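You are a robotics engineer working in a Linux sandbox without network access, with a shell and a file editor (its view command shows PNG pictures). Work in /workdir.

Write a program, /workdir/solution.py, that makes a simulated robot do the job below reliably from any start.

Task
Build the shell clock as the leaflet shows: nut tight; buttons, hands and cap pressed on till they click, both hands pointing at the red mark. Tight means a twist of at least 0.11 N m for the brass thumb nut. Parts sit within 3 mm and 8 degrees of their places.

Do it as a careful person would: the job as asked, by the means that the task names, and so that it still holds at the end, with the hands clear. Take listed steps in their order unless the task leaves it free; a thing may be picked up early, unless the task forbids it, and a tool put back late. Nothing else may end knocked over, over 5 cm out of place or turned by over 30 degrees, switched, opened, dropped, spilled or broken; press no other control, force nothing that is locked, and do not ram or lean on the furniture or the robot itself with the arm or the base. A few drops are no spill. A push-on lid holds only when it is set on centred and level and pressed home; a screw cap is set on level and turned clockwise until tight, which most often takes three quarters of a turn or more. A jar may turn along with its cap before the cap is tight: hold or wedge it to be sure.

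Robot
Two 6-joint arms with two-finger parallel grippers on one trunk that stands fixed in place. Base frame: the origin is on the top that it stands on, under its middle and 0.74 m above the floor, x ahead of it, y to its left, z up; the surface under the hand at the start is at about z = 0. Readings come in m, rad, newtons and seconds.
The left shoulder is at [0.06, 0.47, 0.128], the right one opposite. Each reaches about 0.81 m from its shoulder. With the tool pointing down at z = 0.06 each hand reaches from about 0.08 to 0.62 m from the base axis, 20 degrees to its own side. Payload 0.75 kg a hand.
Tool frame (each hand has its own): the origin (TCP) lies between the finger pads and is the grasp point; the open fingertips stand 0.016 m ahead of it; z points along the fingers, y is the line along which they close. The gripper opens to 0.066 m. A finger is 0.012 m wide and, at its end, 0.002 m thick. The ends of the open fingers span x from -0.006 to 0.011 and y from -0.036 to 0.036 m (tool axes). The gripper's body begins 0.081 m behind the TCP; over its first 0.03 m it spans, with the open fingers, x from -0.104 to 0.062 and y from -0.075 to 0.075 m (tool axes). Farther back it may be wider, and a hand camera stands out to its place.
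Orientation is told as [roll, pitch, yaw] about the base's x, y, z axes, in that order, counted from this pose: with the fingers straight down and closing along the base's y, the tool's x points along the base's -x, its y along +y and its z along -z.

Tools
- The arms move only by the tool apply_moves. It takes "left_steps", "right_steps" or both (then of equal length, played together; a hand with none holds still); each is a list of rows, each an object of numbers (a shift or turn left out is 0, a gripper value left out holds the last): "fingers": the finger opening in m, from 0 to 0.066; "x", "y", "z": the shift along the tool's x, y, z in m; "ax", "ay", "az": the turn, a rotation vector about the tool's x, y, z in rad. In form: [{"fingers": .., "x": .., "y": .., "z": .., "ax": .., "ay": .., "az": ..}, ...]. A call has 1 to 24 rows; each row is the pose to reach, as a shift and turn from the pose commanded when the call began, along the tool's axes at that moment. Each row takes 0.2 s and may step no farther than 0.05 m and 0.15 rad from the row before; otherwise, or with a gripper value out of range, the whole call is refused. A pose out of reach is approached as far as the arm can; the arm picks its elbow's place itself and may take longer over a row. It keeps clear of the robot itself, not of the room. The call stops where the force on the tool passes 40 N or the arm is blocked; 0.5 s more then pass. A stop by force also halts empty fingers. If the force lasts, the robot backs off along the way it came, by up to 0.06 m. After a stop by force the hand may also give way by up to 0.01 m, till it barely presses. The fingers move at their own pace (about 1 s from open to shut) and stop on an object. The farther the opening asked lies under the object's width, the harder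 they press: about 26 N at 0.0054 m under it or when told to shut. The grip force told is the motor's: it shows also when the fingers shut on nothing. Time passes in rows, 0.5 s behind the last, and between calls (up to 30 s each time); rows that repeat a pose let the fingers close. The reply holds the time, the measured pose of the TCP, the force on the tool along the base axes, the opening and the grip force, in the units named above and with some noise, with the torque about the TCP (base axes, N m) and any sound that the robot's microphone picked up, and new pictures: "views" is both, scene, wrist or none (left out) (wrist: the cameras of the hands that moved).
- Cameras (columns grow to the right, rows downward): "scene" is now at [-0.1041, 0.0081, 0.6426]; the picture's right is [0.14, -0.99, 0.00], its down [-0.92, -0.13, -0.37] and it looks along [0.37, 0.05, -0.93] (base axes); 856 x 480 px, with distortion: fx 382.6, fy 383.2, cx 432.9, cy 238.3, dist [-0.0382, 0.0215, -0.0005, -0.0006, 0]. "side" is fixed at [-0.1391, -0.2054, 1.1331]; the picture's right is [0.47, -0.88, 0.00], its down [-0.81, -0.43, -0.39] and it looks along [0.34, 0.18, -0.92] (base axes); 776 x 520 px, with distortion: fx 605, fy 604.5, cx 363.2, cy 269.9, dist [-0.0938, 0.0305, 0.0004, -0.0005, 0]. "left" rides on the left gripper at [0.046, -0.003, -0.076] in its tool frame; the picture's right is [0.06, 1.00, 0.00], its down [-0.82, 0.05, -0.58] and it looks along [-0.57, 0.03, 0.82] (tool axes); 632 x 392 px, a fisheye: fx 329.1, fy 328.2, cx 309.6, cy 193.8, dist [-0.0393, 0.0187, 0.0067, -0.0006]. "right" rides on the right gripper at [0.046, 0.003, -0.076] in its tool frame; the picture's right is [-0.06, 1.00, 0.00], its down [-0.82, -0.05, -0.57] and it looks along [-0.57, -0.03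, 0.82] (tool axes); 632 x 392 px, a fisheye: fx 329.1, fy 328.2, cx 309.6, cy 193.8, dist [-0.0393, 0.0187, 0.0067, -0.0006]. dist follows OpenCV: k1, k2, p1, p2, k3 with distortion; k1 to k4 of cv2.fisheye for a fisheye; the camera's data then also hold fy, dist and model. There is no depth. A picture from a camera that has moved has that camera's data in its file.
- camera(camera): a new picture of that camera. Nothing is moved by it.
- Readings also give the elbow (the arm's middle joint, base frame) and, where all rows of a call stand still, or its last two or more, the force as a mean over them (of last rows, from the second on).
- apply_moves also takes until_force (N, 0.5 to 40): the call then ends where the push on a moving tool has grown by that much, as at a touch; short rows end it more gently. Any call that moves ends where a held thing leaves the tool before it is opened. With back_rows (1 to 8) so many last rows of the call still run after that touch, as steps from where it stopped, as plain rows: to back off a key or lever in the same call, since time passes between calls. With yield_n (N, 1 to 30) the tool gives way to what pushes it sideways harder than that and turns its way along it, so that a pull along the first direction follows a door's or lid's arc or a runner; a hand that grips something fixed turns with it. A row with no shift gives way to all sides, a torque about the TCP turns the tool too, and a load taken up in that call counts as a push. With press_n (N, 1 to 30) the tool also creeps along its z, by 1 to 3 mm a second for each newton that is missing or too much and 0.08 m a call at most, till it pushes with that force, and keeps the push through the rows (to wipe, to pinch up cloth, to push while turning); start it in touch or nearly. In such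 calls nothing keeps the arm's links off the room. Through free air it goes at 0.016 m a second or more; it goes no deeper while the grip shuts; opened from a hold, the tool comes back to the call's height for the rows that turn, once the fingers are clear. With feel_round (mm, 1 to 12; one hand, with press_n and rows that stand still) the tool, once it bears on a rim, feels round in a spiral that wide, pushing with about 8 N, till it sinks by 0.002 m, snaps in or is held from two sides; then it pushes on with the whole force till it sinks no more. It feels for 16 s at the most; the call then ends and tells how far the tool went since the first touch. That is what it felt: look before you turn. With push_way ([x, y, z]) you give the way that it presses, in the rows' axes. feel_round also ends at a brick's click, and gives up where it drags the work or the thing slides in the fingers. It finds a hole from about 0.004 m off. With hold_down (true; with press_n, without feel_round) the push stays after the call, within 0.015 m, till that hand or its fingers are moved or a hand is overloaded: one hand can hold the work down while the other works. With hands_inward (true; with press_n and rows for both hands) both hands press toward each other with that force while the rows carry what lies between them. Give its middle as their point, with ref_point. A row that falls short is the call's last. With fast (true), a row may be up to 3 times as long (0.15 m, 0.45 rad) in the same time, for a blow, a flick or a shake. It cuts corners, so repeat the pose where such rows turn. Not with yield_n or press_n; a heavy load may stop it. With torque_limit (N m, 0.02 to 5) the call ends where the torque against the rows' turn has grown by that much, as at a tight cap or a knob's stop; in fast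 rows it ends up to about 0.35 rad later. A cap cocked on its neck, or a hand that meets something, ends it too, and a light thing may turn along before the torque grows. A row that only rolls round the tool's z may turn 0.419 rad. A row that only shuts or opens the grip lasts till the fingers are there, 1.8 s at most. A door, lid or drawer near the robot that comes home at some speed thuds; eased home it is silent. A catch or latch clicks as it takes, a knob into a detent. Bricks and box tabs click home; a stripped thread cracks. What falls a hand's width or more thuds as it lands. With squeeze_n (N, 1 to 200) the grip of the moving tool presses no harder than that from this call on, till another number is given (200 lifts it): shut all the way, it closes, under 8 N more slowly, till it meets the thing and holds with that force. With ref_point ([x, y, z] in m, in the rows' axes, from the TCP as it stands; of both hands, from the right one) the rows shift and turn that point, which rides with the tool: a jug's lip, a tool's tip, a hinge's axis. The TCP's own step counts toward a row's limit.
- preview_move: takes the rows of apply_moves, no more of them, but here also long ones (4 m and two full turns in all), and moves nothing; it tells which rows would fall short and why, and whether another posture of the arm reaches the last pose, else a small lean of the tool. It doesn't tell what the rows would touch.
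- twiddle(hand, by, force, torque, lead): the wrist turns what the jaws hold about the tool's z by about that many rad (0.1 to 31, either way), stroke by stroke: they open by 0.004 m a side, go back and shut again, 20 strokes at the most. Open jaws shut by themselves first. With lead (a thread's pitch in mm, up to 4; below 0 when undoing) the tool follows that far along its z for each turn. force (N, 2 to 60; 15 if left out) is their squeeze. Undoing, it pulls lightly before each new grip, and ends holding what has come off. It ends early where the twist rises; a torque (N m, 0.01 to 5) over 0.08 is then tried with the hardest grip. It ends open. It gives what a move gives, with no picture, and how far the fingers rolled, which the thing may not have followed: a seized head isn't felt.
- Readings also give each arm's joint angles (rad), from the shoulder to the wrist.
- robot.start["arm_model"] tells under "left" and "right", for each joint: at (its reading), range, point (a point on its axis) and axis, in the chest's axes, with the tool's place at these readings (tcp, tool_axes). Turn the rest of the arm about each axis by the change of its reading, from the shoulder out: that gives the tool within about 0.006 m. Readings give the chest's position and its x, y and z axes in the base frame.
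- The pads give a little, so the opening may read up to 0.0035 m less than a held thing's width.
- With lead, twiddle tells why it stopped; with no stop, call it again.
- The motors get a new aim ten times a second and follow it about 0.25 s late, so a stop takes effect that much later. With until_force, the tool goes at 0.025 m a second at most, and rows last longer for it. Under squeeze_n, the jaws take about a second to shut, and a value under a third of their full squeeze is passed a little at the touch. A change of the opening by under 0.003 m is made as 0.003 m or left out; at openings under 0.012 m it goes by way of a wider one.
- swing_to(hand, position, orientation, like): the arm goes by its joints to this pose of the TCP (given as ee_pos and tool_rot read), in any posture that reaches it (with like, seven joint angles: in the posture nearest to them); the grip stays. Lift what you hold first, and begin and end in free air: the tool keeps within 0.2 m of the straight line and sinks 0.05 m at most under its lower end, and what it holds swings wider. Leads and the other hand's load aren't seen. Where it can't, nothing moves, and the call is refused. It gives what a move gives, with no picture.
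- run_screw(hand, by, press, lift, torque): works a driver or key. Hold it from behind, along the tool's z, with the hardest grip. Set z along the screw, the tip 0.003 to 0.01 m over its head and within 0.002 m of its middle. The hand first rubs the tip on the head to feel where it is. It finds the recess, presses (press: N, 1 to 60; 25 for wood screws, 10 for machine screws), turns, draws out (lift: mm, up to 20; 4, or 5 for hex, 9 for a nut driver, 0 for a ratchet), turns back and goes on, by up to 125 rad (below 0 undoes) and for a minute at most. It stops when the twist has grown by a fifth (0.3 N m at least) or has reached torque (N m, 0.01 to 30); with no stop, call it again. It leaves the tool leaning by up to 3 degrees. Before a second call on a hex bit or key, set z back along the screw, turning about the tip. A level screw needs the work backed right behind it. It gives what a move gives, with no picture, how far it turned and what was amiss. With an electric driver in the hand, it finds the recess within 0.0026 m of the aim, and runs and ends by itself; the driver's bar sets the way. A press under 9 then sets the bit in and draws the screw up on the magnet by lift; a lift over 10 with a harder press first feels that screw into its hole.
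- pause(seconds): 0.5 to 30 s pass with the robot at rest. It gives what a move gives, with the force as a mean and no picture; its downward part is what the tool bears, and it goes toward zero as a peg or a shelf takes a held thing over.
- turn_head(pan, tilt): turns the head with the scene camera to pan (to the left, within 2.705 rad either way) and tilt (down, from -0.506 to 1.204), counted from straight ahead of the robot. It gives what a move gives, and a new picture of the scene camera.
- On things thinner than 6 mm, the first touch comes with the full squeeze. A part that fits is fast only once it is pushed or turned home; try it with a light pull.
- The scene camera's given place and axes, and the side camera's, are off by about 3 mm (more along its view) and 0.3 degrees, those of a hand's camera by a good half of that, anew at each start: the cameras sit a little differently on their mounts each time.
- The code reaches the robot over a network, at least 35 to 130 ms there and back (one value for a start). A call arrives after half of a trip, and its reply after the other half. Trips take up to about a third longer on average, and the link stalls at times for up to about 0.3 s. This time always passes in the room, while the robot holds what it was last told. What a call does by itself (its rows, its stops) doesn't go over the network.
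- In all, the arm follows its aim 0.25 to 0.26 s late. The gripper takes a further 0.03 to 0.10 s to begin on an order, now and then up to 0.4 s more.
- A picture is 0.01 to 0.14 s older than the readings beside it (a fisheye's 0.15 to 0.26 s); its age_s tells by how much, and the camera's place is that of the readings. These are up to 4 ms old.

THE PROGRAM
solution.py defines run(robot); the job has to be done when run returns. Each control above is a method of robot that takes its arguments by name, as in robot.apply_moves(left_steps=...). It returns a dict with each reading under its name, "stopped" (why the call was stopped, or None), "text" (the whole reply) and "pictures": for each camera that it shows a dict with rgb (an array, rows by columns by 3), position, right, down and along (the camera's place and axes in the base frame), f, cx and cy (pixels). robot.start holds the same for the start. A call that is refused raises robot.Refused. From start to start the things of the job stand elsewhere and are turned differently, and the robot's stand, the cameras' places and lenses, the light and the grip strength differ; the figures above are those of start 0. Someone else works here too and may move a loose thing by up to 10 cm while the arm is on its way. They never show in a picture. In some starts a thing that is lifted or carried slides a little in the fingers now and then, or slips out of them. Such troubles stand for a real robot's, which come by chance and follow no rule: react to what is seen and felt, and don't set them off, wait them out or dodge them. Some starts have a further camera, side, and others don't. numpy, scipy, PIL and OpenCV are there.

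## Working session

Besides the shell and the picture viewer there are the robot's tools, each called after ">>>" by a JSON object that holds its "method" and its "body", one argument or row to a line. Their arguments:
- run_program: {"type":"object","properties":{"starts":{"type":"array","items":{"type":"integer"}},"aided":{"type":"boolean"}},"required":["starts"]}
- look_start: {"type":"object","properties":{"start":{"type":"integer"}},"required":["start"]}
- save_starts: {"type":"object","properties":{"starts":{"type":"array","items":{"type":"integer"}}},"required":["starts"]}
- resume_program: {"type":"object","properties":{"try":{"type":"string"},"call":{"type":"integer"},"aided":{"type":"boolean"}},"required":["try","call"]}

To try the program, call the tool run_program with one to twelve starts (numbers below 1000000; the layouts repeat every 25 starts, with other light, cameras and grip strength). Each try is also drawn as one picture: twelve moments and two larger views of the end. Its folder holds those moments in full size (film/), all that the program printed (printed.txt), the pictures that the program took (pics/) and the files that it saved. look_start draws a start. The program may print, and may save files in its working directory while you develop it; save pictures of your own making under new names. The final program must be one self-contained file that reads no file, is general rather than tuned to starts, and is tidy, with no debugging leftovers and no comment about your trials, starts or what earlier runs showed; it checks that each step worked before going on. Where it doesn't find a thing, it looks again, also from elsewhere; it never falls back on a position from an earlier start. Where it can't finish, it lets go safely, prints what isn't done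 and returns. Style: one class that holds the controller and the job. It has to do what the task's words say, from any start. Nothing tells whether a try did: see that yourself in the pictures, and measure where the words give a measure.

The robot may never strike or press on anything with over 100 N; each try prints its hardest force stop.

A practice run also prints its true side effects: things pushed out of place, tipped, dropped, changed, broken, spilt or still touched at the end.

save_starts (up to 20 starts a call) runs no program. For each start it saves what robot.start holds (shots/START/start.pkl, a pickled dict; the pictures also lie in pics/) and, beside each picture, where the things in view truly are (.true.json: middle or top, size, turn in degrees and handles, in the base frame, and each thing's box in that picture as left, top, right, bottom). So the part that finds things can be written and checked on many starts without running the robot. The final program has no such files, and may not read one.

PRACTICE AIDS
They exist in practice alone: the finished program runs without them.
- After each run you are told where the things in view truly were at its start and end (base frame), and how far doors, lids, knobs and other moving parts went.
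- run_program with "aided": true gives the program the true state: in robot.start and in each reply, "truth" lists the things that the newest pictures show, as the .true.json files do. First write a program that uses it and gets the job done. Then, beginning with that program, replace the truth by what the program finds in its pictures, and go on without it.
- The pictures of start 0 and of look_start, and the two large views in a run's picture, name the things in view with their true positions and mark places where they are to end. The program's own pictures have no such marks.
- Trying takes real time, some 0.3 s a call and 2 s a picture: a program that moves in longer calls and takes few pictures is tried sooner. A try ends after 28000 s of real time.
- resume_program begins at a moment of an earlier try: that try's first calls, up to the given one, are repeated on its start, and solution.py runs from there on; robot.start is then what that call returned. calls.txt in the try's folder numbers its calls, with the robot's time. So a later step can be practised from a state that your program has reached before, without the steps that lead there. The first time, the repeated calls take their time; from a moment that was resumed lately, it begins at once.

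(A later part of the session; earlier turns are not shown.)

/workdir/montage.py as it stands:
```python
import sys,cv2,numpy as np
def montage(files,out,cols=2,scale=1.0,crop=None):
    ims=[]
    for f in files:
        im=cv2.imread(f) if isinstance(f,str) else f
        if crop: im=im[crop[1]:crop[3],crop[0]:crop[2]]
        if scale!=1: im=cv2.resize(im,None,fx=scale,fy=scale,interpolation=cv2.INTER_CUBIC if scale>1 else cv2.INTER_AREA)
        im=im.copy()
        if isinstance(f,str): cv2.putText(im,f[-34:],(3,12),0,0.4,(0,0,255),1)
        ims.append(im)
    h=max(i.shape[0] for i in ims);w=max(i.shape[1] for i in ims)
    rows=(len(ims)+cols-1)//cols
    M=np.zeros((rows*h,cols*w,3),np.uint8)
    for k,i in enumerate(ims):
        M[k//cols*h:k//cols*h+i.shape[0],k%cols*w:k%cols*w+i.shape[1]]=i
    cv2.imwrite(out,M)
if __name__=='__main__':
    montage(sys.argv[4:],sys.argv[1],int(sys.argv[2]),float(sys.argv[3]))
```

```bash
cd /workdir; cut -c1-200 runs/009_start2/log.txt | head -150
```

```text
   6 survey True face [302.0  40.0   5.4] san:0.4 sta:1.4 sca:0.5 sca:0.6 sca:0.7 coc:0.3 coc:0.4 coc:0.4 coc:0.4 sea:0.9 sea:1.2 sea:1.2 sea:1.4 was:0.4 nut:0.8 hou:2.7 min:1.5 cap:0.7
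   8 fit 1 calibrate_mount 0.94 n178 [ 0.1 -0.3 -0.7 -0.9  0.0  1.0] sd [0.0 0.0 0.1 0.4 0.5 0.4]
   8 fit 2 sight_face 0.86 n199 [ -3.1   5.8  -2.2  15.1 -14.1   6.1] sd [0.2 0.1 0.1 2.0 2.7 1.4]
   8   off [-9.5  0.9 -8.7 19.6  1.4 -2.0] face [298.6  43.0  19.2]
  10 fit 3 sight_face 0.86 n197 [ 0.2 -0.6 -0.2 -1.8 -2.0  0.9] sd [0.1 0.1 0.1 1.8 1.6 1.1]
  10   off [-9.9  0.3 -8.3 20.4  3.9 -2.4] face [298.3  43.1  20.1]
  13 fit 4 calibrate_mount 0.92 n178 [-1.4 -0.6 -0.7  0.5 -0.1  0.8] sd [0.0 0.0 0.1 0.4 0.5 0.4]
  13 fit 5 sight_face 0.89 n284 [ -5.8   9.2   1.5  31.1  -0.5 -11.4] sd [0.1 0.1 0.1 1.7 1.4 0.8]
  13   off [ -5.6  -1.1   0.2 -13.2  28.9  -4.5] face [294.9  40.8   7.6]
  15 fit 6 sight_face 0.90 n274 [ 0.2  0.8 -0.4  1.4 -1.6  1.0] sd [0.1 0.1 0.1 1.2 1.4 0.8]
  15   off [ -6.1  -1.9  -0.0 -12.5  31.6  -4.8] face [294.7  40.9   8.4]
  17 survey True face [294.7  40.9   8.4] san:0.5 sta:1.4 sca:0.4 sca:0.6 sca:0.7 coc:0.3 coc:0.4 coc:0.4 coc:0.4 sea:0.9 sea:1.2 sea:1.2 sea:1.4 was:0.4 nut:0.8 hou:2.7 min:1.5 cap:0.7 ?:inf
  17 PLAN ('starfish', 12) t=30 left cost 0.7 at [248.7 398.8  12.0] turn 345 tilt 0 spot None cpu 0.0
  20 align x2 [0.0 0.2 0.6] rot [ 2.9 -3.3 -3.4] lag [ 3.5  7.6  9.2 -2.3 -4.4  5.2]
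  21 fit 7 sight_thing 0.76 n66 [-3.5 -0.8 -1.8 18.5 -5.9 -0.0] sd [ 0.1  0.1  0.3 14.8 17.8 60.0]
  22 align x1 [-0.0 -0.5  0.1] rot [ 1.4  0.2 -3.3] lag [ 3.5  7.6  9.2 -2.3 -4.4  5.2]
  23 fit 8 sight_thing 0.80 n66 [  0.4   0.3   0.5  26.4 -10.0   0.0] sd [ 0.1  0.1  0.2 13.4 16.6 18.0]
  24 align x1 [0.4 0.4 0.8] rot [-0.9 -2.5 -4.8] lag [ 3.5  7.6  9.2 -2.3 -4.4  5.2]
  25 move tip [245.7 397.2  13.9] F [-2.6 -0.1 12.1] T 0.00 op 30.4/32 
  27 fit 9 sight_held 0.87 n42 [-0.2  0.4  1.0 -0.8 -0.6  0.0] sd [ 0.1  0.1  0.2 10.2 13.5 41.2]
  27 pick -> True
  29 fit 10 sight_held 0.95 n42 [-0.2  0.5  0.7  1.6  5.1 -0.0] sd [ 0.1  0.1  0.2 10.1 13.3 41.2]
  29 fit 11 sight_face 0.91 n109 [-0.3 -0.7 -0.1 -0.8  0.5 -1.9] sd [0.1 0.1 0.2 2.2 2.1 1.3]
  29   off [ -1.9   2.0 -11.5  19.6   5.6  -8.1] face [294.9  40.9   4.9] held-seat [  -5.3    1.8   72.1    3.5  -14.5 -777.4]
  33 align x4 [ 0.4 -0.2  1.0] rot [-0.3  0.2 -1.2] lag [-0.8  2.6  3.6  1.4  3.1  0.3]
  34 fit 12 sight_held 0.97 n42 [-0.3  0.5  0.7  2.0  5.5 -0.0] sd [ 0.1  0.1  0.2 10.1 13.3 41.2]
  34 fit 13 sight_face 0.98 n24 [ 0.4  0.1  0.1 -0.3 -0.4  0.3] sd [0.3 0.3 0.5 2.7 2.6 4.7]
  34   off [ -1.4   2.0 -10.9  19.7   5.5  -7.9] face [295.0  40.9   5.0] held-seat [  -0.0   -0.3   10.4    0.5   -0.6 -786.9]
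  35 move tip [384.6  39.6  49.4] F [ 2.3 -2.6  1.2] T 0.00 op 30.4/32 
  36 move tip [384.3  40.2  43.6] F [-1.1  1.4  5.2] T 0.00 op 30.4/32 
  37 TEXT ['heard: snap']
  37 move tip [384.4  40.3  43.3] F [ 4.5 -5.5 14.3] T 0.14 op 30.4/32 
  38 TEXT ['heard: pop']
  38 move tip [384.3  40.6  45.5] F [-1.1  0.7  1.9] T 0.01 op 30.4/32 
  38 push_home -> True
  39 move tip [385.0  39.6  45.3] F [ 2.1 -2.0  0.8] T 0.01 op 39.1/0 
  40 mount -> True
  40 STEP ('starfish', 12) True
  42 survey True face [295.0  40.9   5.0] san:0.5 sca:0.4 sca:0.5 sca:0.7 coc:0.4 coc:0.4 coc:0.4 coc:0.5 sea:0.9 sea:1.2 sea:1.2 sea:1.4 was:0.4 nut:0.8 hou:2.7 min:1.5 cap:0.8 ?:inf
  42 PLAN ('scallop', 3) t=79 left cost 0.5 at [261.7 221.8  12.0] turn 315 tilt 5 spot None cpu 0.3
  45 align x2 [ 0.0 -0.2 -0.0] rot [ 0.4 -0.9 -2.7] lag [-1.2 10.3  9.3  0.7 -1.0 -3.2]
  46 fit 14 sight_thing 0.86 n66 [-4.3 -1.7 -1.7  0.9 -0.9 -0.0] sd [ 0.1  0.1  0.3 16.7 16.1 60.0]
  47 align x1 [ 0.1  0.1 -0.1] rot [-0.1 -1.8 -6.1] lag [-1.2 10.3  9.3  0.7 -1.0 -3.2]
  48 fit 15 sight_thing 0.88 n66 [ 0.1  0.1  0.1 10.2 29.3 -0.0] sd [ 0.1  0.1  0.2 13.5 13.6 18.0]
  49 align x1 [ 0.4 -0.1  0.7] rot [ 2.2  0.1 -2.8] lag [-1.2 10.3  9.3  0.7 -1.0 -3.2]
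  50 move tip [258.7 220.7  13.8] F [0.4 0.1 6.9] T 0.04 op 31.2/32 
  52 fit 16 sight_held 0.93 n43 [ 0.5 -0.0  0.1 12.7 13.6  0.0] sd [ 0.1  0.1  0.2 11.1 11.1 41.2]
  52 pick -> True
  54 fit 17 sight_held 0.92 n42 [ 0.5 -0.1 -0.2 14.7 15.9  0.0] sd [ 0.1  0.1  0.2 11.2 11.2 41.2]
  54 fit 18 sight_face 0.86 n148 [-1.5  1.4  0.1  2.2  2.6  3.2] sd [0.1 0.1 0.2 2.2 2.2 1.4]
  54   off [ -1.6   2.3 -11.8  18.7   3.1 -12.4] face [294.6  41.7   4.0] held-seat [  -1.0    1.8   67.5    4.9  -13.4 -265.8]
  55 align x1 [ 0.0  0.4 -2.0] rot [ 4.8 -0.2 -2.1] lag [-1.2 10.3  9.3  0.7 -1.0 -3.2]
  56 fit 19 sight_held 0.94 n42 [ 0.6 -0.0 -0.2  9.4  9.2  0.0] sd [ 0.1  0.1  0.2 11.2 11.2 41.2]
  56 fit 20 sight_face 0.76 n90 [ 0.3 -0.3 -0.3 -0.3 -0.9  1.5] sd [0.1 0.1 0.2 2.0 1.9 1.2]
  56   off [ -1.3   0.3  -8.9  19.3   2.8 -12.0] face [294.3  41.8   5.5] held-seat [  -0.3    0.7    7.7   -4.5    1.7 -265.3]
  58 align x2 [-0.1  0.4 -0.1] rot [2.5 0.4 2.9] lag [-0.7  3.8  8.0 -1.2  1.5  1.2]
  59 fit 21 sight_held 0.94 n42 [ 0.6 -0.0 -0.2  9.5  8.3  0.0] sd [ 0.1  0.1  0.2 11.2 11.2 41.2]
  59 fit 22 sight_face 0.78 n90 [ 0.0 -0.0  0.2 -0.4 -0.7  1.6] sd [0.1 0.1 0.2 1.8 1.7 1.1]
  59   off [ -1.3   0.5  -8.9  19.7   3.1 -11.9] face [294.3  41.8   7.2] held-seat [  -0.3    0.5    9.2    0.0   -2.7 -260.4]
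  60 move tip [294.9 -48.0  49.9] F [ 0.9 -3.0  2.4] T 0.02 op 30.4/32 
  61 move tip [294.3 -47.2  44.4] F [-0.5  0.9  5.9] T 0.00 op 30.4/33 
  62 TEXT ['heard: snap']
  62 move tip [294.5 -47.2  43.5] F [-0.4  1.3 13.2] T -0.01 op 30.4/32 
  63 move tip [294.4 -47.3  43.5] F [-0.4 -0.6  1.0] T -0.03 op 30.4/32 
  63 push_home -> True
  64 move tip [296.6 -45.1  43.4] F [-1.5  4.2  0.9] T -0.04 op 39.5/0 
  65 mount -> True
  65 STEP ('scallop', 3) True
  67 survey True face [294.3  41.8   7.2] san:0.5 sca:0.6 sca:0.7 coc:0.4 coc:0.4 coc:0.4 coc:0.4 sea:0.9 sea:1.2 sea:1.2 sea:1.4 was:0.5 nut:0.9 hou:2.7 min:1.5 cap:0.8 ?:inf
  67 PLAN ('washer', None) t=126 right cost 0.6 at [ 201.3 -161.6   20.0] turn 60 tilt 5 spot None cpu 0.1
  70 align x2 [-0.1  1.4  1.5] rot [ 3.1 -1.4 -3.0] lag [ 0.5  9.5  5.7 -1.3  2.3  5.1]
  71 fit 23 sight_thing 0.92 n72 [ -6.7   4.5  -3.2 -20.2  14.9  -0.0] sd [ 0.1  0.2  0.4 15.4 15.6 60.0]
  72 align x1 [0.0 1.1 0.5] rot [-3.1 -2.6  0.5] lag [ 0.5  9.5  5.7 -1.3  2.3  5.1]
  73 fit 24 sight_thing 0.86 n72 [  0.6   0.6  -0.2 -23.8   9.4  -0.0] sd [ 0.1  0.2  0.3 12.3 12.4 18.0]
  74 align x1 [0.3 0.7 0.2] rot [ 1.5 -2.6 -4.0] lag [ 0.5  9.5  5.7 -1.3  2.3  5.1]
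  75 move tip [ 194.9 -157.4   15.1] F [ 0.0 -0.7  1.3] T 0.06 op 25.1/32 
  77 fit 25 sight_held 0.80 n51 [ 1.1  1.3  1.7 -1.9 -3.3  0.0] sd [ 0.1  0.2  0.4 10.7  9.3 41.2]
  77 pick -> True
  79 fit 26 sight_held 0.82 n50 [ 1.4  1.6  0.8 -2.6  1.5 -0.0] sd [ 0.2  0.2  0.4 10.8  9.3 41.2]
  79 fit 27 sight_face 0.86 n179 [ 1.1  0.7  0.3  0.6 -0.2 -2.7] sd [0.1 0.1 0.1 1.6 1.6 1.2]
  79   off [ -5.1   0.7  -3.6 -12.5  33.2   2.4] face [295.2  42.6   4.6] held-seat [-2.2 -3.0 76.5  6.6 10.9 -6.1]
  83 align x4 [ 0.0 -0.7 -0.0] rot [-1.4  1.2  0.3] lag [-0.6 -0.1 12.2  0.8 -3.2 -0.4]
  84 fit 28 sight_held 0.82 n50 [ 1.4  1.5  1.0 -5.4  2.3 -0.0] sd [ 0.1  0.2  0.4 10.7  9.2 41.2]
  84 fit 29 sight_face 0.87 n161 [-0.2  0.1  0.2  0.3  1.3 -0.7] sd [0.1 0.1 0.1 1.2 1.2 0.9]
  84   off [ -5.4   1.6  -4.7 -13.4  33.3   1.2] face [295.5  42.7   4.9] held-seat [ 0.1 -0.8 47.9  1.1  4.5  0.9]
  86 align x2 [ 0.0  0.4 -0.6] rot [ 2.1  0.6 -0.6] lag [-0.6 -2.8  6.6  0.6  0.3  0.7]
  87 fit 30 sight_held 0.83 n50 [ 1.3  1.5  1.0 -7.7  3.5 -0.0] sd [ 0.1  0.2  0.4 10.8  9.2 41.2]
  87 fit 31 sight_face 0.87 n158 [ 0.2 -0.1  0.1 -0.2 -0.5  0.1] sd [0.1 0.1 0.1 1.1 1.1 1.0]
  87   off [ -5.3   1.6  -4.6 -13.1  33.1   1.7] face [295.6  42.7   4.5] held-seat [-0.2  0.4 47.4  2.1 -0.0 -0.6]
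  89 move tip [295.2  44.0  51.9] F [0.9 1.8 2.3] T -0.03 op 24.7/32 
  90 move tip [295.6  43.2  48.9] F [-1.9 -3.9  0.3] T 0.00 op 33.8/0 
  91 mount -> True
  91 STEP ('washer', None) True
  93 survey True face [295.6  42.7   4.5] san:0.5 sca:0.6 sca:0.6 coc:0.4 coc:0.4 coc:0.4 coc:0.4 sea:0.9 sea:1.2 sea:1.3 sea:1.4 nut:0.9 hou:2.7 min:1.5 cap:0.7 ?:inf ?:inf ?:inf
  93 PLAN ('sand dollar', None) t=185 right cost 0.6 at [ 303.9 -161.2   20.0] turn 45 tilt 5 spot None cpu 0.1
  96 align x2 [ 0.3 -0.6 -0.3] rot [ 0.0 -1.7  0.0] lag [-0.1 10.2 10.0 -1.3 -2.1  0.8]
  97 fit 32 sight_thing 0.94 n72 [-9.5  2.3  0.0 -7.4  1.7 -0.0] sd [ 0.1  0.1  0.2  8.2  8.2 60.0]
  98 align x1 [-0.9 -0.8 -0.0] rot [-2.0  2.9 -1.9] lag [-0.1 10.2 10.0 -1.3 -2.1  0.8]
  99 fit 33 sight_thing 0.88 n72 [ 0.1  0.3  0.1 -5.3  4.7 -0.0] sd [ 0.1  0.1  0.2  5.9  5.9 18.0]
 101 align x2 [0.7 0.8 0.1] rot [ 4.5 -3.3  1.5] lag [-0.4  9.2  9.8 -0.6 -6.0 -1.5]
 102 move tip [ 295.4 -157.7   19.4] F [-0.8 -1.6  4.3] T -0.01 op 51.3/32 
 104 fit 34 sight_held 0.92 n60 [ 0.3 -0.1 -0.0  0.1 -2.2 -0.0] sd [ 0.1  0.1  0.2  5.4  5.3 41.2]
 104 pick -> True
 106 fit 35 sight_held 0.95 n60 [ 0.2 -0.2 -0.1 -2.0 -1.0 -0.0] sd [ 0.1  0.1  0.2  5.4  5.3 41.2]
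 106 fit 36 sight_face 0.89 n165 [-0.1 -0.0 -0.2 -0.4  0.1  1.2] sd [0.1 0.1 0.1 1.2 1.3 1.0]
 106   off [ -5.4   1.4  -4.6 -13.1  33.0   1.8] face [295.6  42.7   5.5] held-seat [ -0.5  -1.7  70.1   2.6   9.9 252.7]
 111 align x5 [ 0.3 -0.3  1.4] rot [-0.8 -1.5 -3.6] lag [-1.5 -8.9  5.5  1.1  0.9 -0.2]
 112 fit 37 sight_held 0.95 n60 [ 0.2 -0.2 -0.1 -2.7  0.6  0.0] sd [ 0.1  0.1  0.2  5.3  5.2 41.2]
 112 fit 38 sight_face 0.87 n188 [ 0.1 -0.1  0.2 -0.5  0.2  0.2] sd [0.1 0.1 0.1 1.1 1.1 1.0]
 112   off [ -5.4   2.1  -5.3 -13.0  32.7   1.7] face [295.8  42.7   5.9] held-seat [  0.2  -0.2  45.2  -0.1   1.6 258.0]
 114 move tip [296.9  45.5  61.4] F [0.9 3.3 9.9] T 0.02 op 51.3/32 
 115 move tip [297.1  46.1  59.3] F [0.6 2.0 2.4] T 0.04 op 60.0/0 
 116 mount -> True
 116 STEP ('sand dollar', None) True
```

```bash
cd /workdir; grep -v "  off\|survey" runs/009_start0/log.txt | sed 's/ sd \[.*//; s/ rot \[.*lag/ lag/' | cut -c1-170 | sed -n '5,125p'; ls runs/009_start0/ov | tr '\n' ' '
```

```text
  13 fit 5 sight_face 0.90 n213 [ -0.7   3.5  -3.6 -14.5  -2.4  -0.9]
  15 fit 6 sight_face 0.89 n221 [ 0.4 -0.3 -0.4 -2.1  0.4 -0.9]
  17 PLAN ('starfish', 12) t=32 left cost 0.9 at [200.6 338.6  12.0] turn 315 tilt 0 spot None cpu 0.0
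  20 align x2 [ 0.8 -0.3  0.4] lag [-1.4  5.4  8.7  0.1 -2.9 -1.6]
  21 fit 7 sight_thing 0.80 n56 [ -2.3   5.3  -0.9   8.7 -14.0   0.0]
  22 align x1 [ 0.9  0.4 -0.2] lag [-1.4  5.4  8.7  0.1 -2.9 -1.6]
  23 fit 8 sight_thing 0.89 n66 [ 0.5 -0.3 -0.3 -6.7 -3.3 -0.0]
  24 align x1 [ 0.7 -0.4  1.2] lag [-1.4  5.4  8.7  0.1 -2.9 -1.6]
  25 move tip [199.4 343.5  14.4] F [0.3 0.0 7.4] T -0.01 op 30.8/26 
  27 fit 9 sight_held 0.95 n44 [ 0.5  0.2 -0.2 -0.5  2.8 -0.0]
  27 pick -> True
  29 fit 10 sight_held 0.94 n44 [ 0.6  0.1 -0.6  3.9  7.0 -0.0]
  29 fit 11 sight_face 0.85 n167 [-0.4 -1.6  0.1  1.9  2.0 -1.6]
  34 align x5 [-0.5  0.3  0.7] lag [-0.6  9.4  7.3  0.2  0.2 -0.6]
  35 fit 12 sight_held 0.90 n44 [ 0.5  0.1 -0.4 -0.1  3.7 -0.0]
  35 fit 13 sight_face 0.67 n141 [-0.8 -0.7  0.2 -0.8 -0.9  1.9]
  38 align x3 [-0.4 -0.4  1.1] lag [ 0.4  9.5  5.6 -1.1  1.4  2.2]
  39 fit 14 sight_held 0.90 n44 [ 0.6  0.1 -0.6 -1.0  2.9 -0.0]
  39 fit 15 sight_face 0.71 n143 [ 0.1 -0.0  0.3  0.6  1.1 -0.2]
  44 align x5 [-0.5  0.3  0.6] lag [ 1.4  8.1  8.3  1.2 -1.6  2.7]
  45 fit 16 sight_held 0.90 n44 [ 0.5  0.1 -0.5 -0.3  3.2 -0.0]
  45 fit 17 sight_face 0.70 n141 [-0.1  0.0 -0.2  0.3 -1.7  0.5]
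  46 move tip [182.6 115.4  47.6] F [ 1.3 -1.2  2.8] T 0.05 op 30.8/26 
  47 TEXT ['heard: snap']
  47 move tip [182.7 115.4  43.7] F [ 1.0 -1.9 10.5] T -0.04 op 30.8/26 
  48 move tip [182.7 115.4  43.8] F [0.5 0.3 4.1] T -0.05 op 30.8/26 
  48 push_home -> True
  49 move tip [182.4 115.4  43.6] F [0.4 0.0 2.6] T -0.02 op 39.8/0 
  50 mount -> True
  50 STEP ('starfish', 12) True
  52 PLAN ('scallop', 3) t=112 left cost 0.2 at [209.7 171.8  12.0] turn 285 tilt 0 spot None cpu 0.2
  54 align x1 [ 0.1 -0.2  0.6] lag [ 1.4  8.1  8.3  1.2 -1.6  2.7]
  55 fit 18 sight_thing 0.77 n56 [ -1.9   0.8  -7.6 -14.5   2.1  -0.0]
  56 align x1 [-0.9 -0.1  0.5] lag [ 1.4  8.1  8.3  1.2 -1.6  2.7]
  57 fit 19 sight_thing 0.87 n66 [  0.4   1.9   6.0 -10.3   1.3  -0.0]
  61 align x4 [-1.5 -0.1  0.4] lag [ 0.3 11.4  7.8  2.7 -7.2  2.1]
  62 move tip [206.8 173.6  13.5] F [-2.6  1.7 13.0] T 0.11 op 30.4/26 
  64 fit 20 sight_held 0.94 n43 [ 0.3  0.7 -0.2  6.0  2.9 -0.0]
  64 pick -> True
  66 fit 21 sight_held 0.93 n44 [ 0.4  0.6 -0.9  5.7  4.2 -0.0]
  66 fit 22 sight_face 0.90 n100 [ 1.0  0.9 -0.0 -0.6 -0.6  0.8]
  72 align x6 [-0.3  0.3 -0.2] lag [-0.4  3.6  9.7  2.2 -3.1 -1.5]
  73 fit 23 sight_held 0.95 n44 [ 0.4  0.5 -1.1  0.7  2.7 -0.0]
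  73 fit 24 sight_face 0.98 n28 [ 0.0 -0.1  0.4  0.2  0.6 -2.1]
  79 align x6 [-0.8 -0.1 -1.1] lag [-1.0  3.9 10.8  1.6 -3.2 -1.7]
  80 fit 25 sight_held 0.94 n44 [ 0.4  0.5 -1.1  1.5  2.7 -0.0]
  80 fit 26 sight_face 0.95 n30 [-0.1 -0.0 -0.2  0.5 -0.2 -0.5]
  81 align x1 [ 0.1 -0.0  0.4] lag [-1.0  3.9 10.8  1.6 -3.2 -1.7]
  82 fit 27 sight_held 0.95 n44 [ 0.4  0.5 -1.1  2.5  3.1 -0.0]
  82 fit 28 sight_face 0.98 n26 [-0.1 -0.1  0.1  0.2  0.1  0.8]
  83 move tip [271.3  28.9  49.6] F [ 1.1 -0.1  5.1] T -0.10 op 30.4/26 
  84 move tip [271.3  28.9  49.4] F [ 0.0 -0.6 14.1] T 0.01 op 30.4/26 
  85 move tip [270.7  31.0  43.0] F [ 0.1 -1.0 16.9] T -0.06 op 29.3/26 
  86 move tip [270.7  30.9  42.9] F [ 0.5 -0.5 24.0] T -0.10 op 29.3/26 
  87 move tip [270.8  30.9  42.8] F [ 0.1  0.2 29.2] T -0.08 op 29.3/26 
  88 move tip [270.6  31.0  43.1] F [ 4.4 -6.8  5.4] T -0.03 op 29.3/26 
  88 push_home -> False
  89 move tip [272.6  32.5  43.0] F [ 4.1 -5.8  3.6] T -0.03 op 37.8/0 
  90 mount -> False
  90 STEP ('scallop', 3) False
  92 PLAN ('scallop', 3) t=204 left cost 0.2 at [269.6 295.7  12.0] turn 315 tilt 0 spot None cpu 0.2
  94 align x1 [-1.1  0.9  0.4] lag [-1.0  3.9 10.8  1.6 -3.2 -1.7]
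  95 fit 29 sight_thing 0.80 n56 [-0.7  4.4 -6.3 -9.6 -1.7 -0.0]
  96 align x1 [0.4 1.1 1.2] lag [-1.0  3.9 10.8  1.6 -3.2 -1.7]
  97 fit 30 sight_thing 0.86 n66 [-0.7  1.0  4.7 -7.7 -2.5 -0.0]
  98 align x1 [0.6 0.4 0.7] lag [-1.0  3.9 10.8  1.6 -3.2 -1.7]
  99 move tip [268.3 301.2  13.3] F [-0.2 -2.0  2.7] T -0.02 op 30.4/26 
 101 fit 31 sight_held 0.97 n43 [ 0.6  0.2 -0.4  1.7  4.4  0.0]
 101 pick -> True
 103 fit 32 sight_held 0.97 n43 [ 0.6  0.2 -0.7  4.2  6.7  0.0]
 103 fit 33 sight_face 0.91 n105 [ 0.3  0.2 -0.1 -0.3  0.6  2.1]
 109 align x6 [ 1.5 -1.3  4.0] lag [  0.8  38.7  28.0   3.4 -11.4  -0.8]
 110 fit 34 sight_held 0.72 n39 [ 0.9 -0.1  1.7 10.9  9.7  0.0]
 110 fit 35 sight_face 0.97 n25 [-0.2 -0.1  0.1  0.2  0.3  1.9]
 116 align x6 [2.2 1.6 3.0] lag [13.9 40.0 30.8 10.3 -2.2  1.0]
 117 fit 36 sight_held 0.60 n38 [ 2.0 -1.5  1.2  6.3  6.1  0.0]
 117 fit 37 sight_held 0.92 n36 [ -0.1   0.9   6.6 178.2 177.8   0.3]
 117 fit 38 sight_face 0.86 n22 [-0.3 -0.3 -0.1  0.7 -0.3 -4.1]
 123 align x6 [ 5.3 -3.1  5.2] lag [ 38.9  40.0  29.0  18.8 -10.3   2.9]
 124 fit 39 sight_held 0.41 n37 [ 4.1 -3.2  1.3  2.2  5.6  0.0]
 124 fit 40 sight_held 0.55 n39 [  8.1  -7.6  -3.4 -53.0 -51.5  -0.1]
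 124 mount -> False
 124 STEP ('scallop', 3) False
 126 PLAN ('washer', None) t=293 right cost 0.2 at [ 149.4 -207.5   20.0] turn 75 tilt 0 spot None cpu 0.1
 129 align x2 [-1.2  0.7  0.8] lag [ 2.4  8.1 10.2  0.8 -5.5  4.9]
 130 fit 41 sight_thing 0.91 n72 [ -2.4   5.5  -1.8 -12.3   4.6  -0.0]
 131 align x1 [-0.2 -0.0  0.0] lag [ 2.4  8.1 10.2  0.8 -5.5  4.9]
 132 fit 42 sight_thing 0.84 n72 [ 0.3  0.5 -0.1 -5.5 13.0 -0.0]
 133 align x1 [-0.2  0.9 -1.0] lag [ 2.4  8.1 10.2  0.8 -5.5  4.9]
 134 move tip [ 147.0 -201.4   15.7] F [-0.5  0.0  1.4] T -0.03 op 25.0/26 
 136 fit 43 sight_held 0.88 n53 [ 0.1 -1.4  0.7 -6.8  5.4  0.0]
 136 pick -> True
 138 fit 44 sight_held 0.87 n53 [ 0.1 -1.5  0.7 -5.3  8.1  0.0]
 138 fit 45 sight_face 0.84 n178 [-1.9  0.7  0.3 -1.6  0.9 -2.4]
 144 align x6 [-0.5 -0.0  1.9] lag [ 0.6 -6.3 14.7  2.7 -6.3  1.3]
 145 fit 46 sight_held 0.85 n53 [ 0.1 -1.5  0.7 -6.1  7.0  0.0]
 145 fit 47 sight_face 0.84 n173 [ 0.3 -0.5  0.1 -1.5  0.4 -0.6]
 151 align x6 [0.4 0.2 3.5] lag [-0.0  1.4  6.2  1.9  0.5  0.7]
 152 fit 48 sight_held 0.86 n53 [ 0.1 -1.5  0.6 -5.9  7.5  0.0]
 152 fit 49 sight_face 0.84 n173 [-0.2  0.4  0.0 -0.7  0.1 -0.1]
 156 align x4 [-0.4  0.4  0.6] lag [ 1.3 -1.2  8.2  1.4 -0.5  2.6]
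 157 fit 50 sight_held 0.86 n53 [ 0.1 -1.5  0.6 -3.4  6.7  0.0]
 157 fit 51 sight_face 0.83 n172 [ 0.1  0.1 -0.1 -0.0  0.1 -0.2]
 159 move tip [181.5  30.3  45.9] F [0.7 1.1 2.2] T 0.05 op 25.0/26 
 160 move tip [181.3  29.1  45.2] F [ 0.0 -3.8  1.6] T 0.03 op 33.9/0 
 161 mount -> True
 161 STEP ('washer', None) True
 163 PLAN ('sand dollar', None) t=388 right cost 0.1 at [ 248.2 -206.9   20.0] turn 60 tilt 0 spot None cpu 0.1
 166 align x2 [-0.6 -0.7 -0.1] lag [ 2.0  4.6 10.6  0.5 -1.5  1.9]
 167 fit 52 sight_thing 0.95 n72 [-1.5  3.3  2.0 -2.4  1.0 -0.0]
 168 align x1 [0.2 1.2 1.1] lag [ 2.0  4.6 10.6  0.5 -1.5  1.9]
 169 fit 53 sight_thing 0.94 n72 [ 0.4  0.3 -0.2 -0.8  3.9 -0.0]
 170 align x1 [ 0.4 -0.3  1.1] lag [ 2.0  4.6 10.6  0.5 -1.5  1.9]
 171 move tip [ 246.7 -204.7   21.3] F [-1.2 -1.3  5.6] T -0.06 op 53.0/26 
 173 fit 54 sight_held 0.95 n61 [ 0.8  0.7  0.2 11.6 -6.9  0.0]
 173 pick -> True
 175 fit 55 sight_held 0.83 n60 [ 0.7  0.5  0.3 14.4 -4.6  0.0]
 175 fit 56 sight_face 0.85 n184 [-0.1  0.2 -0.1  1.1  0.0 -1.5]
 179 align x4 [ 0.1  0.7 -1.3] lag [-0.5 -0.7 12.3  1.5 -5.9  0.7]
 180 fit 57 sight_held 0.83 n60 [ 0.8  0.6  0.2 11.1 -3.8  0.0]
 180 fit 58 sight_face 0.85 n180 [ 0.1 -0.3  0.2  0.6 -1.0  0.8]
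0001_calibrate_mount.jpg 0002_sight_face.jpg 0003_sight_face.jpg 0004_calibrate_mount.jpg 0005_sight_face.jpg 0006_sight_face.jpg 0007_sight_thing.jpg 0008_sight_thing.jpg 0009_sight_held.jpg 0010_sight_held.jpg 0011_sight_face.jpg 0012_sight_held.jpg 0013_sight_face.jpg 0014_sight_held.jpg 0015_sight_face.jpg 0016_sight_held.jpg 0017_sight_face.jpg 0018_sight_thing.jpg 0019_sight_thing.jpg 0020_sight_held.jpg 0021_sight_held.jpg 0022_sight_face.jpg 0023_sight_held.jpg 0024_sight_face.jpg 0025_sight_held.jpg 0026_sight_face.jpg 0027_sight_held.jpg 0028_sight_face.jpg 0029_sight_thing.jpg 0030_sight_thing.jpg 0031_sight_held.jpg 0032_sight_held.jpg 0033_sight_face.jpg 0034_sight_held.jpg 0035_sight_face.jpg 0036_sight_held.jpg 0037_sight_held.jpg 0038_sight_face.jpg 0039_sight_held.jpg 0040_sight_held.jpg 0041_sight_thing.jpg 0042_sight_thing.jpg 0043_sight_held.jpg 0044_sight_held.jpg 0045_sight_face.jpg 0046_sight_held.jpg 0047_sight_face.jpg 0048_sight_held.jpg 0049_sight_face.jpg 0050_sight_held.jpg 0051_sight_face.jpg 0052_sight_thing.jpg 0053_sight_thing.jpg 0054_sight_held.jpg 0055_sight_held.jpg 0056_sight_face.jpg 0057_sight_held.jpg 0058_sight_face.jpg 0059_sight_held.jpg 0060_sight_face.jpg 
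```

View /workdir/runs/009_start0/film.png

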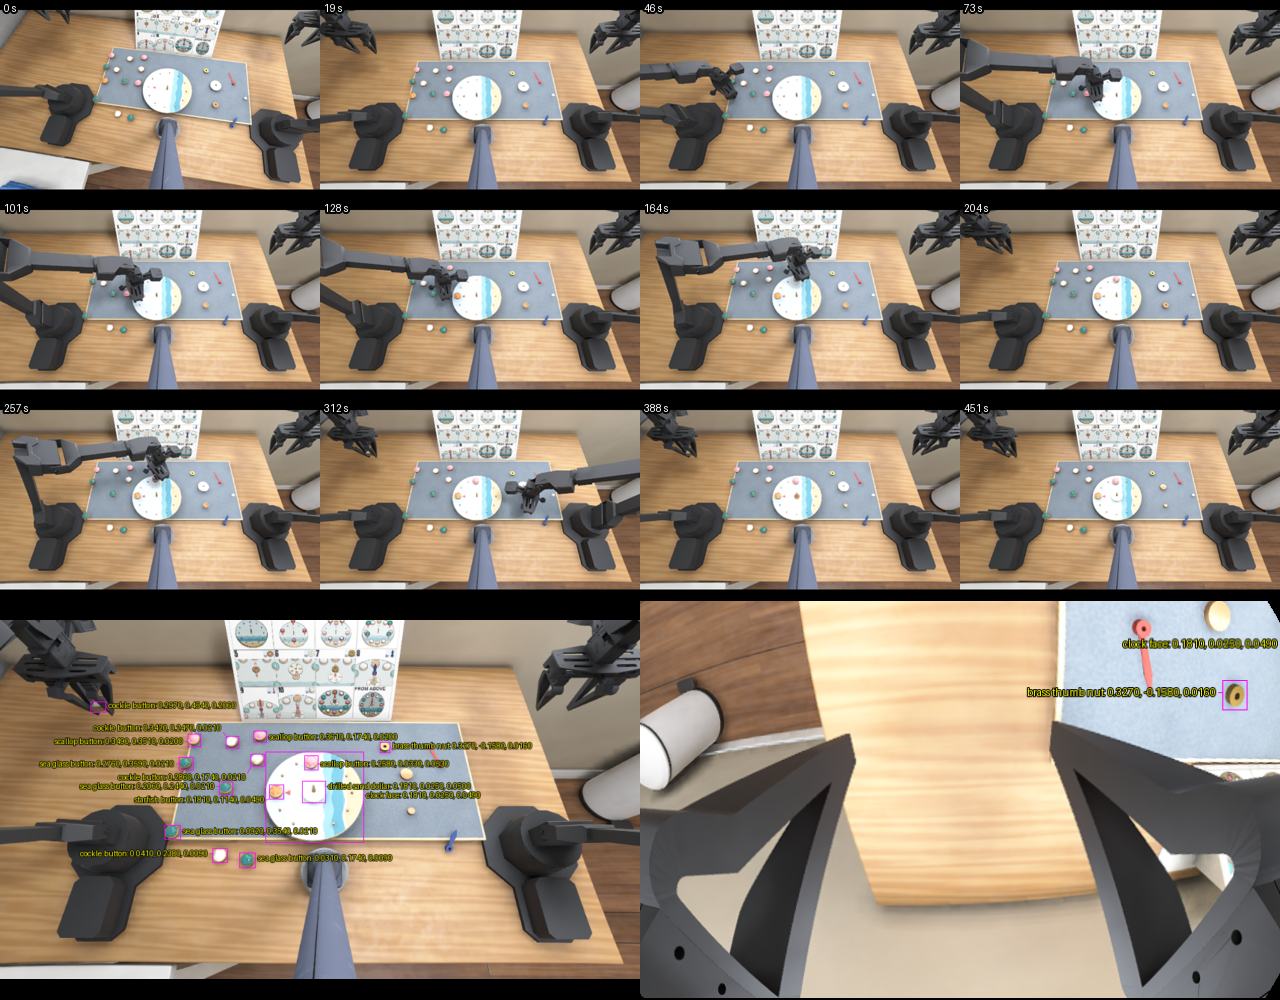

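```bash
cd /workdir; grep "  off" runs/009_start0/log.txt | cut -c1-170 | sed -n '1,14p'; cd runs/009_start0/ov; python /workdir/montage.py /workdir/view/a.png 5 1 0007*.jpg 0009*.jpg 0018*.jpg 0019*.jpg 0027*.jpg 0029*.jpg 0030*.jpg 0042*.jpg 0044*.jpg 0055*.jpg; python /workdir/montage.py /workdir/view/b.png 2 0.65 0013*.jpg 0022*.jpg 0028*.jpg 0049*.jpg
```

```text
   8   off [ 13.8   5.9 -10.6 -70.9   5.7  -4.5] face [ 185.7   30.1 1594.9]
  10   off [ 14.9   5.5 -10.9 -73.1   6.7  -4.1] face [ 185.7   30.2 1595.4]
  13   off [ -9.2  -0.4 -11.9  13.3  18.2  -1.1] face [ 182.2   27.4 1586.5]
  15   off [ -9.8  -1.3 -11.7  15.2  19.0  -2.2] face [ 182.2   27.6 1586.1]
  29   off [ 23.8  11.8 -20.6 -75.3  11.2 -12.9] face [ 183.6   27.6 1575.2] held-seat [    3.6    -2.3    70.8   -16.6    -4.6 -2088.3]
  35   off [ 24.9   9.4 -16.1 -74.3   8.8 -11.7] face [ 183.4   27.5 1577.5] held-seat [    1.1     1.1    10.1     7.2     0.9 -2097.8]
  39   off [ 24.8  10.4 -17.0 -75.2   9.4 -12.3] face [ 183.6   27.6 1576.4] held-seat [   -0.6     0.4    10.3     0.7     1.0 -2092.8]
  45   off [ 24.8   9.9 -16.4 -74.9   8.2 -12.2] face [ 183.5   27.5 1577.2] held-seat [    0.4     0.4    10.3    -2.8     1.2 -2088.0]
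  66   off [ 24.4   9.6 -15.8 -74.1   7.7 -11.6] face [ 182.6   28.3 1579.0] held-seat [    3.8    -1.0    66.7    -6.0    -8.2 -1312.8]
  73   off [ 24.3  10.9 -16.7 -74.5   7.8 -11.6] face [ 182.9   28.2 1577.1] held-seat [    0.4     0.4     8.7     5.2     1.6 -1308.4]
  80   off [ 24.4  10.4 -16.5 -74.8   7.7 -11.4] face [ 182.9   28.1 1576.6] held-seat [    0.1     0.9     8.6    -1.6    -1.8 -1310.2]
  82   off [ 24.4  10.6 -16.6 -75.0   7.6 -11.5] face [ 183.1   28.0 1577.3] held-seat [    0.0    -0.0     9.9    -1.9     0.5 -1312.8]
 103   off [ 24.5  10.3 -16.3 -75.0   8.3 -11.1] face [ 182.7   28.5 1579.6] held-seat [    5.0    -0.3    72.8    -6.8    -5.6 -1835.4]
 110   off [ 24.7  10.3 -16.1 -75.3   8.2 -11.3] face [ 182.8   28.4 1580.9] held-seat [   -1.6    -1.5    15.7    -0.2     4.4 -1835.6]
```

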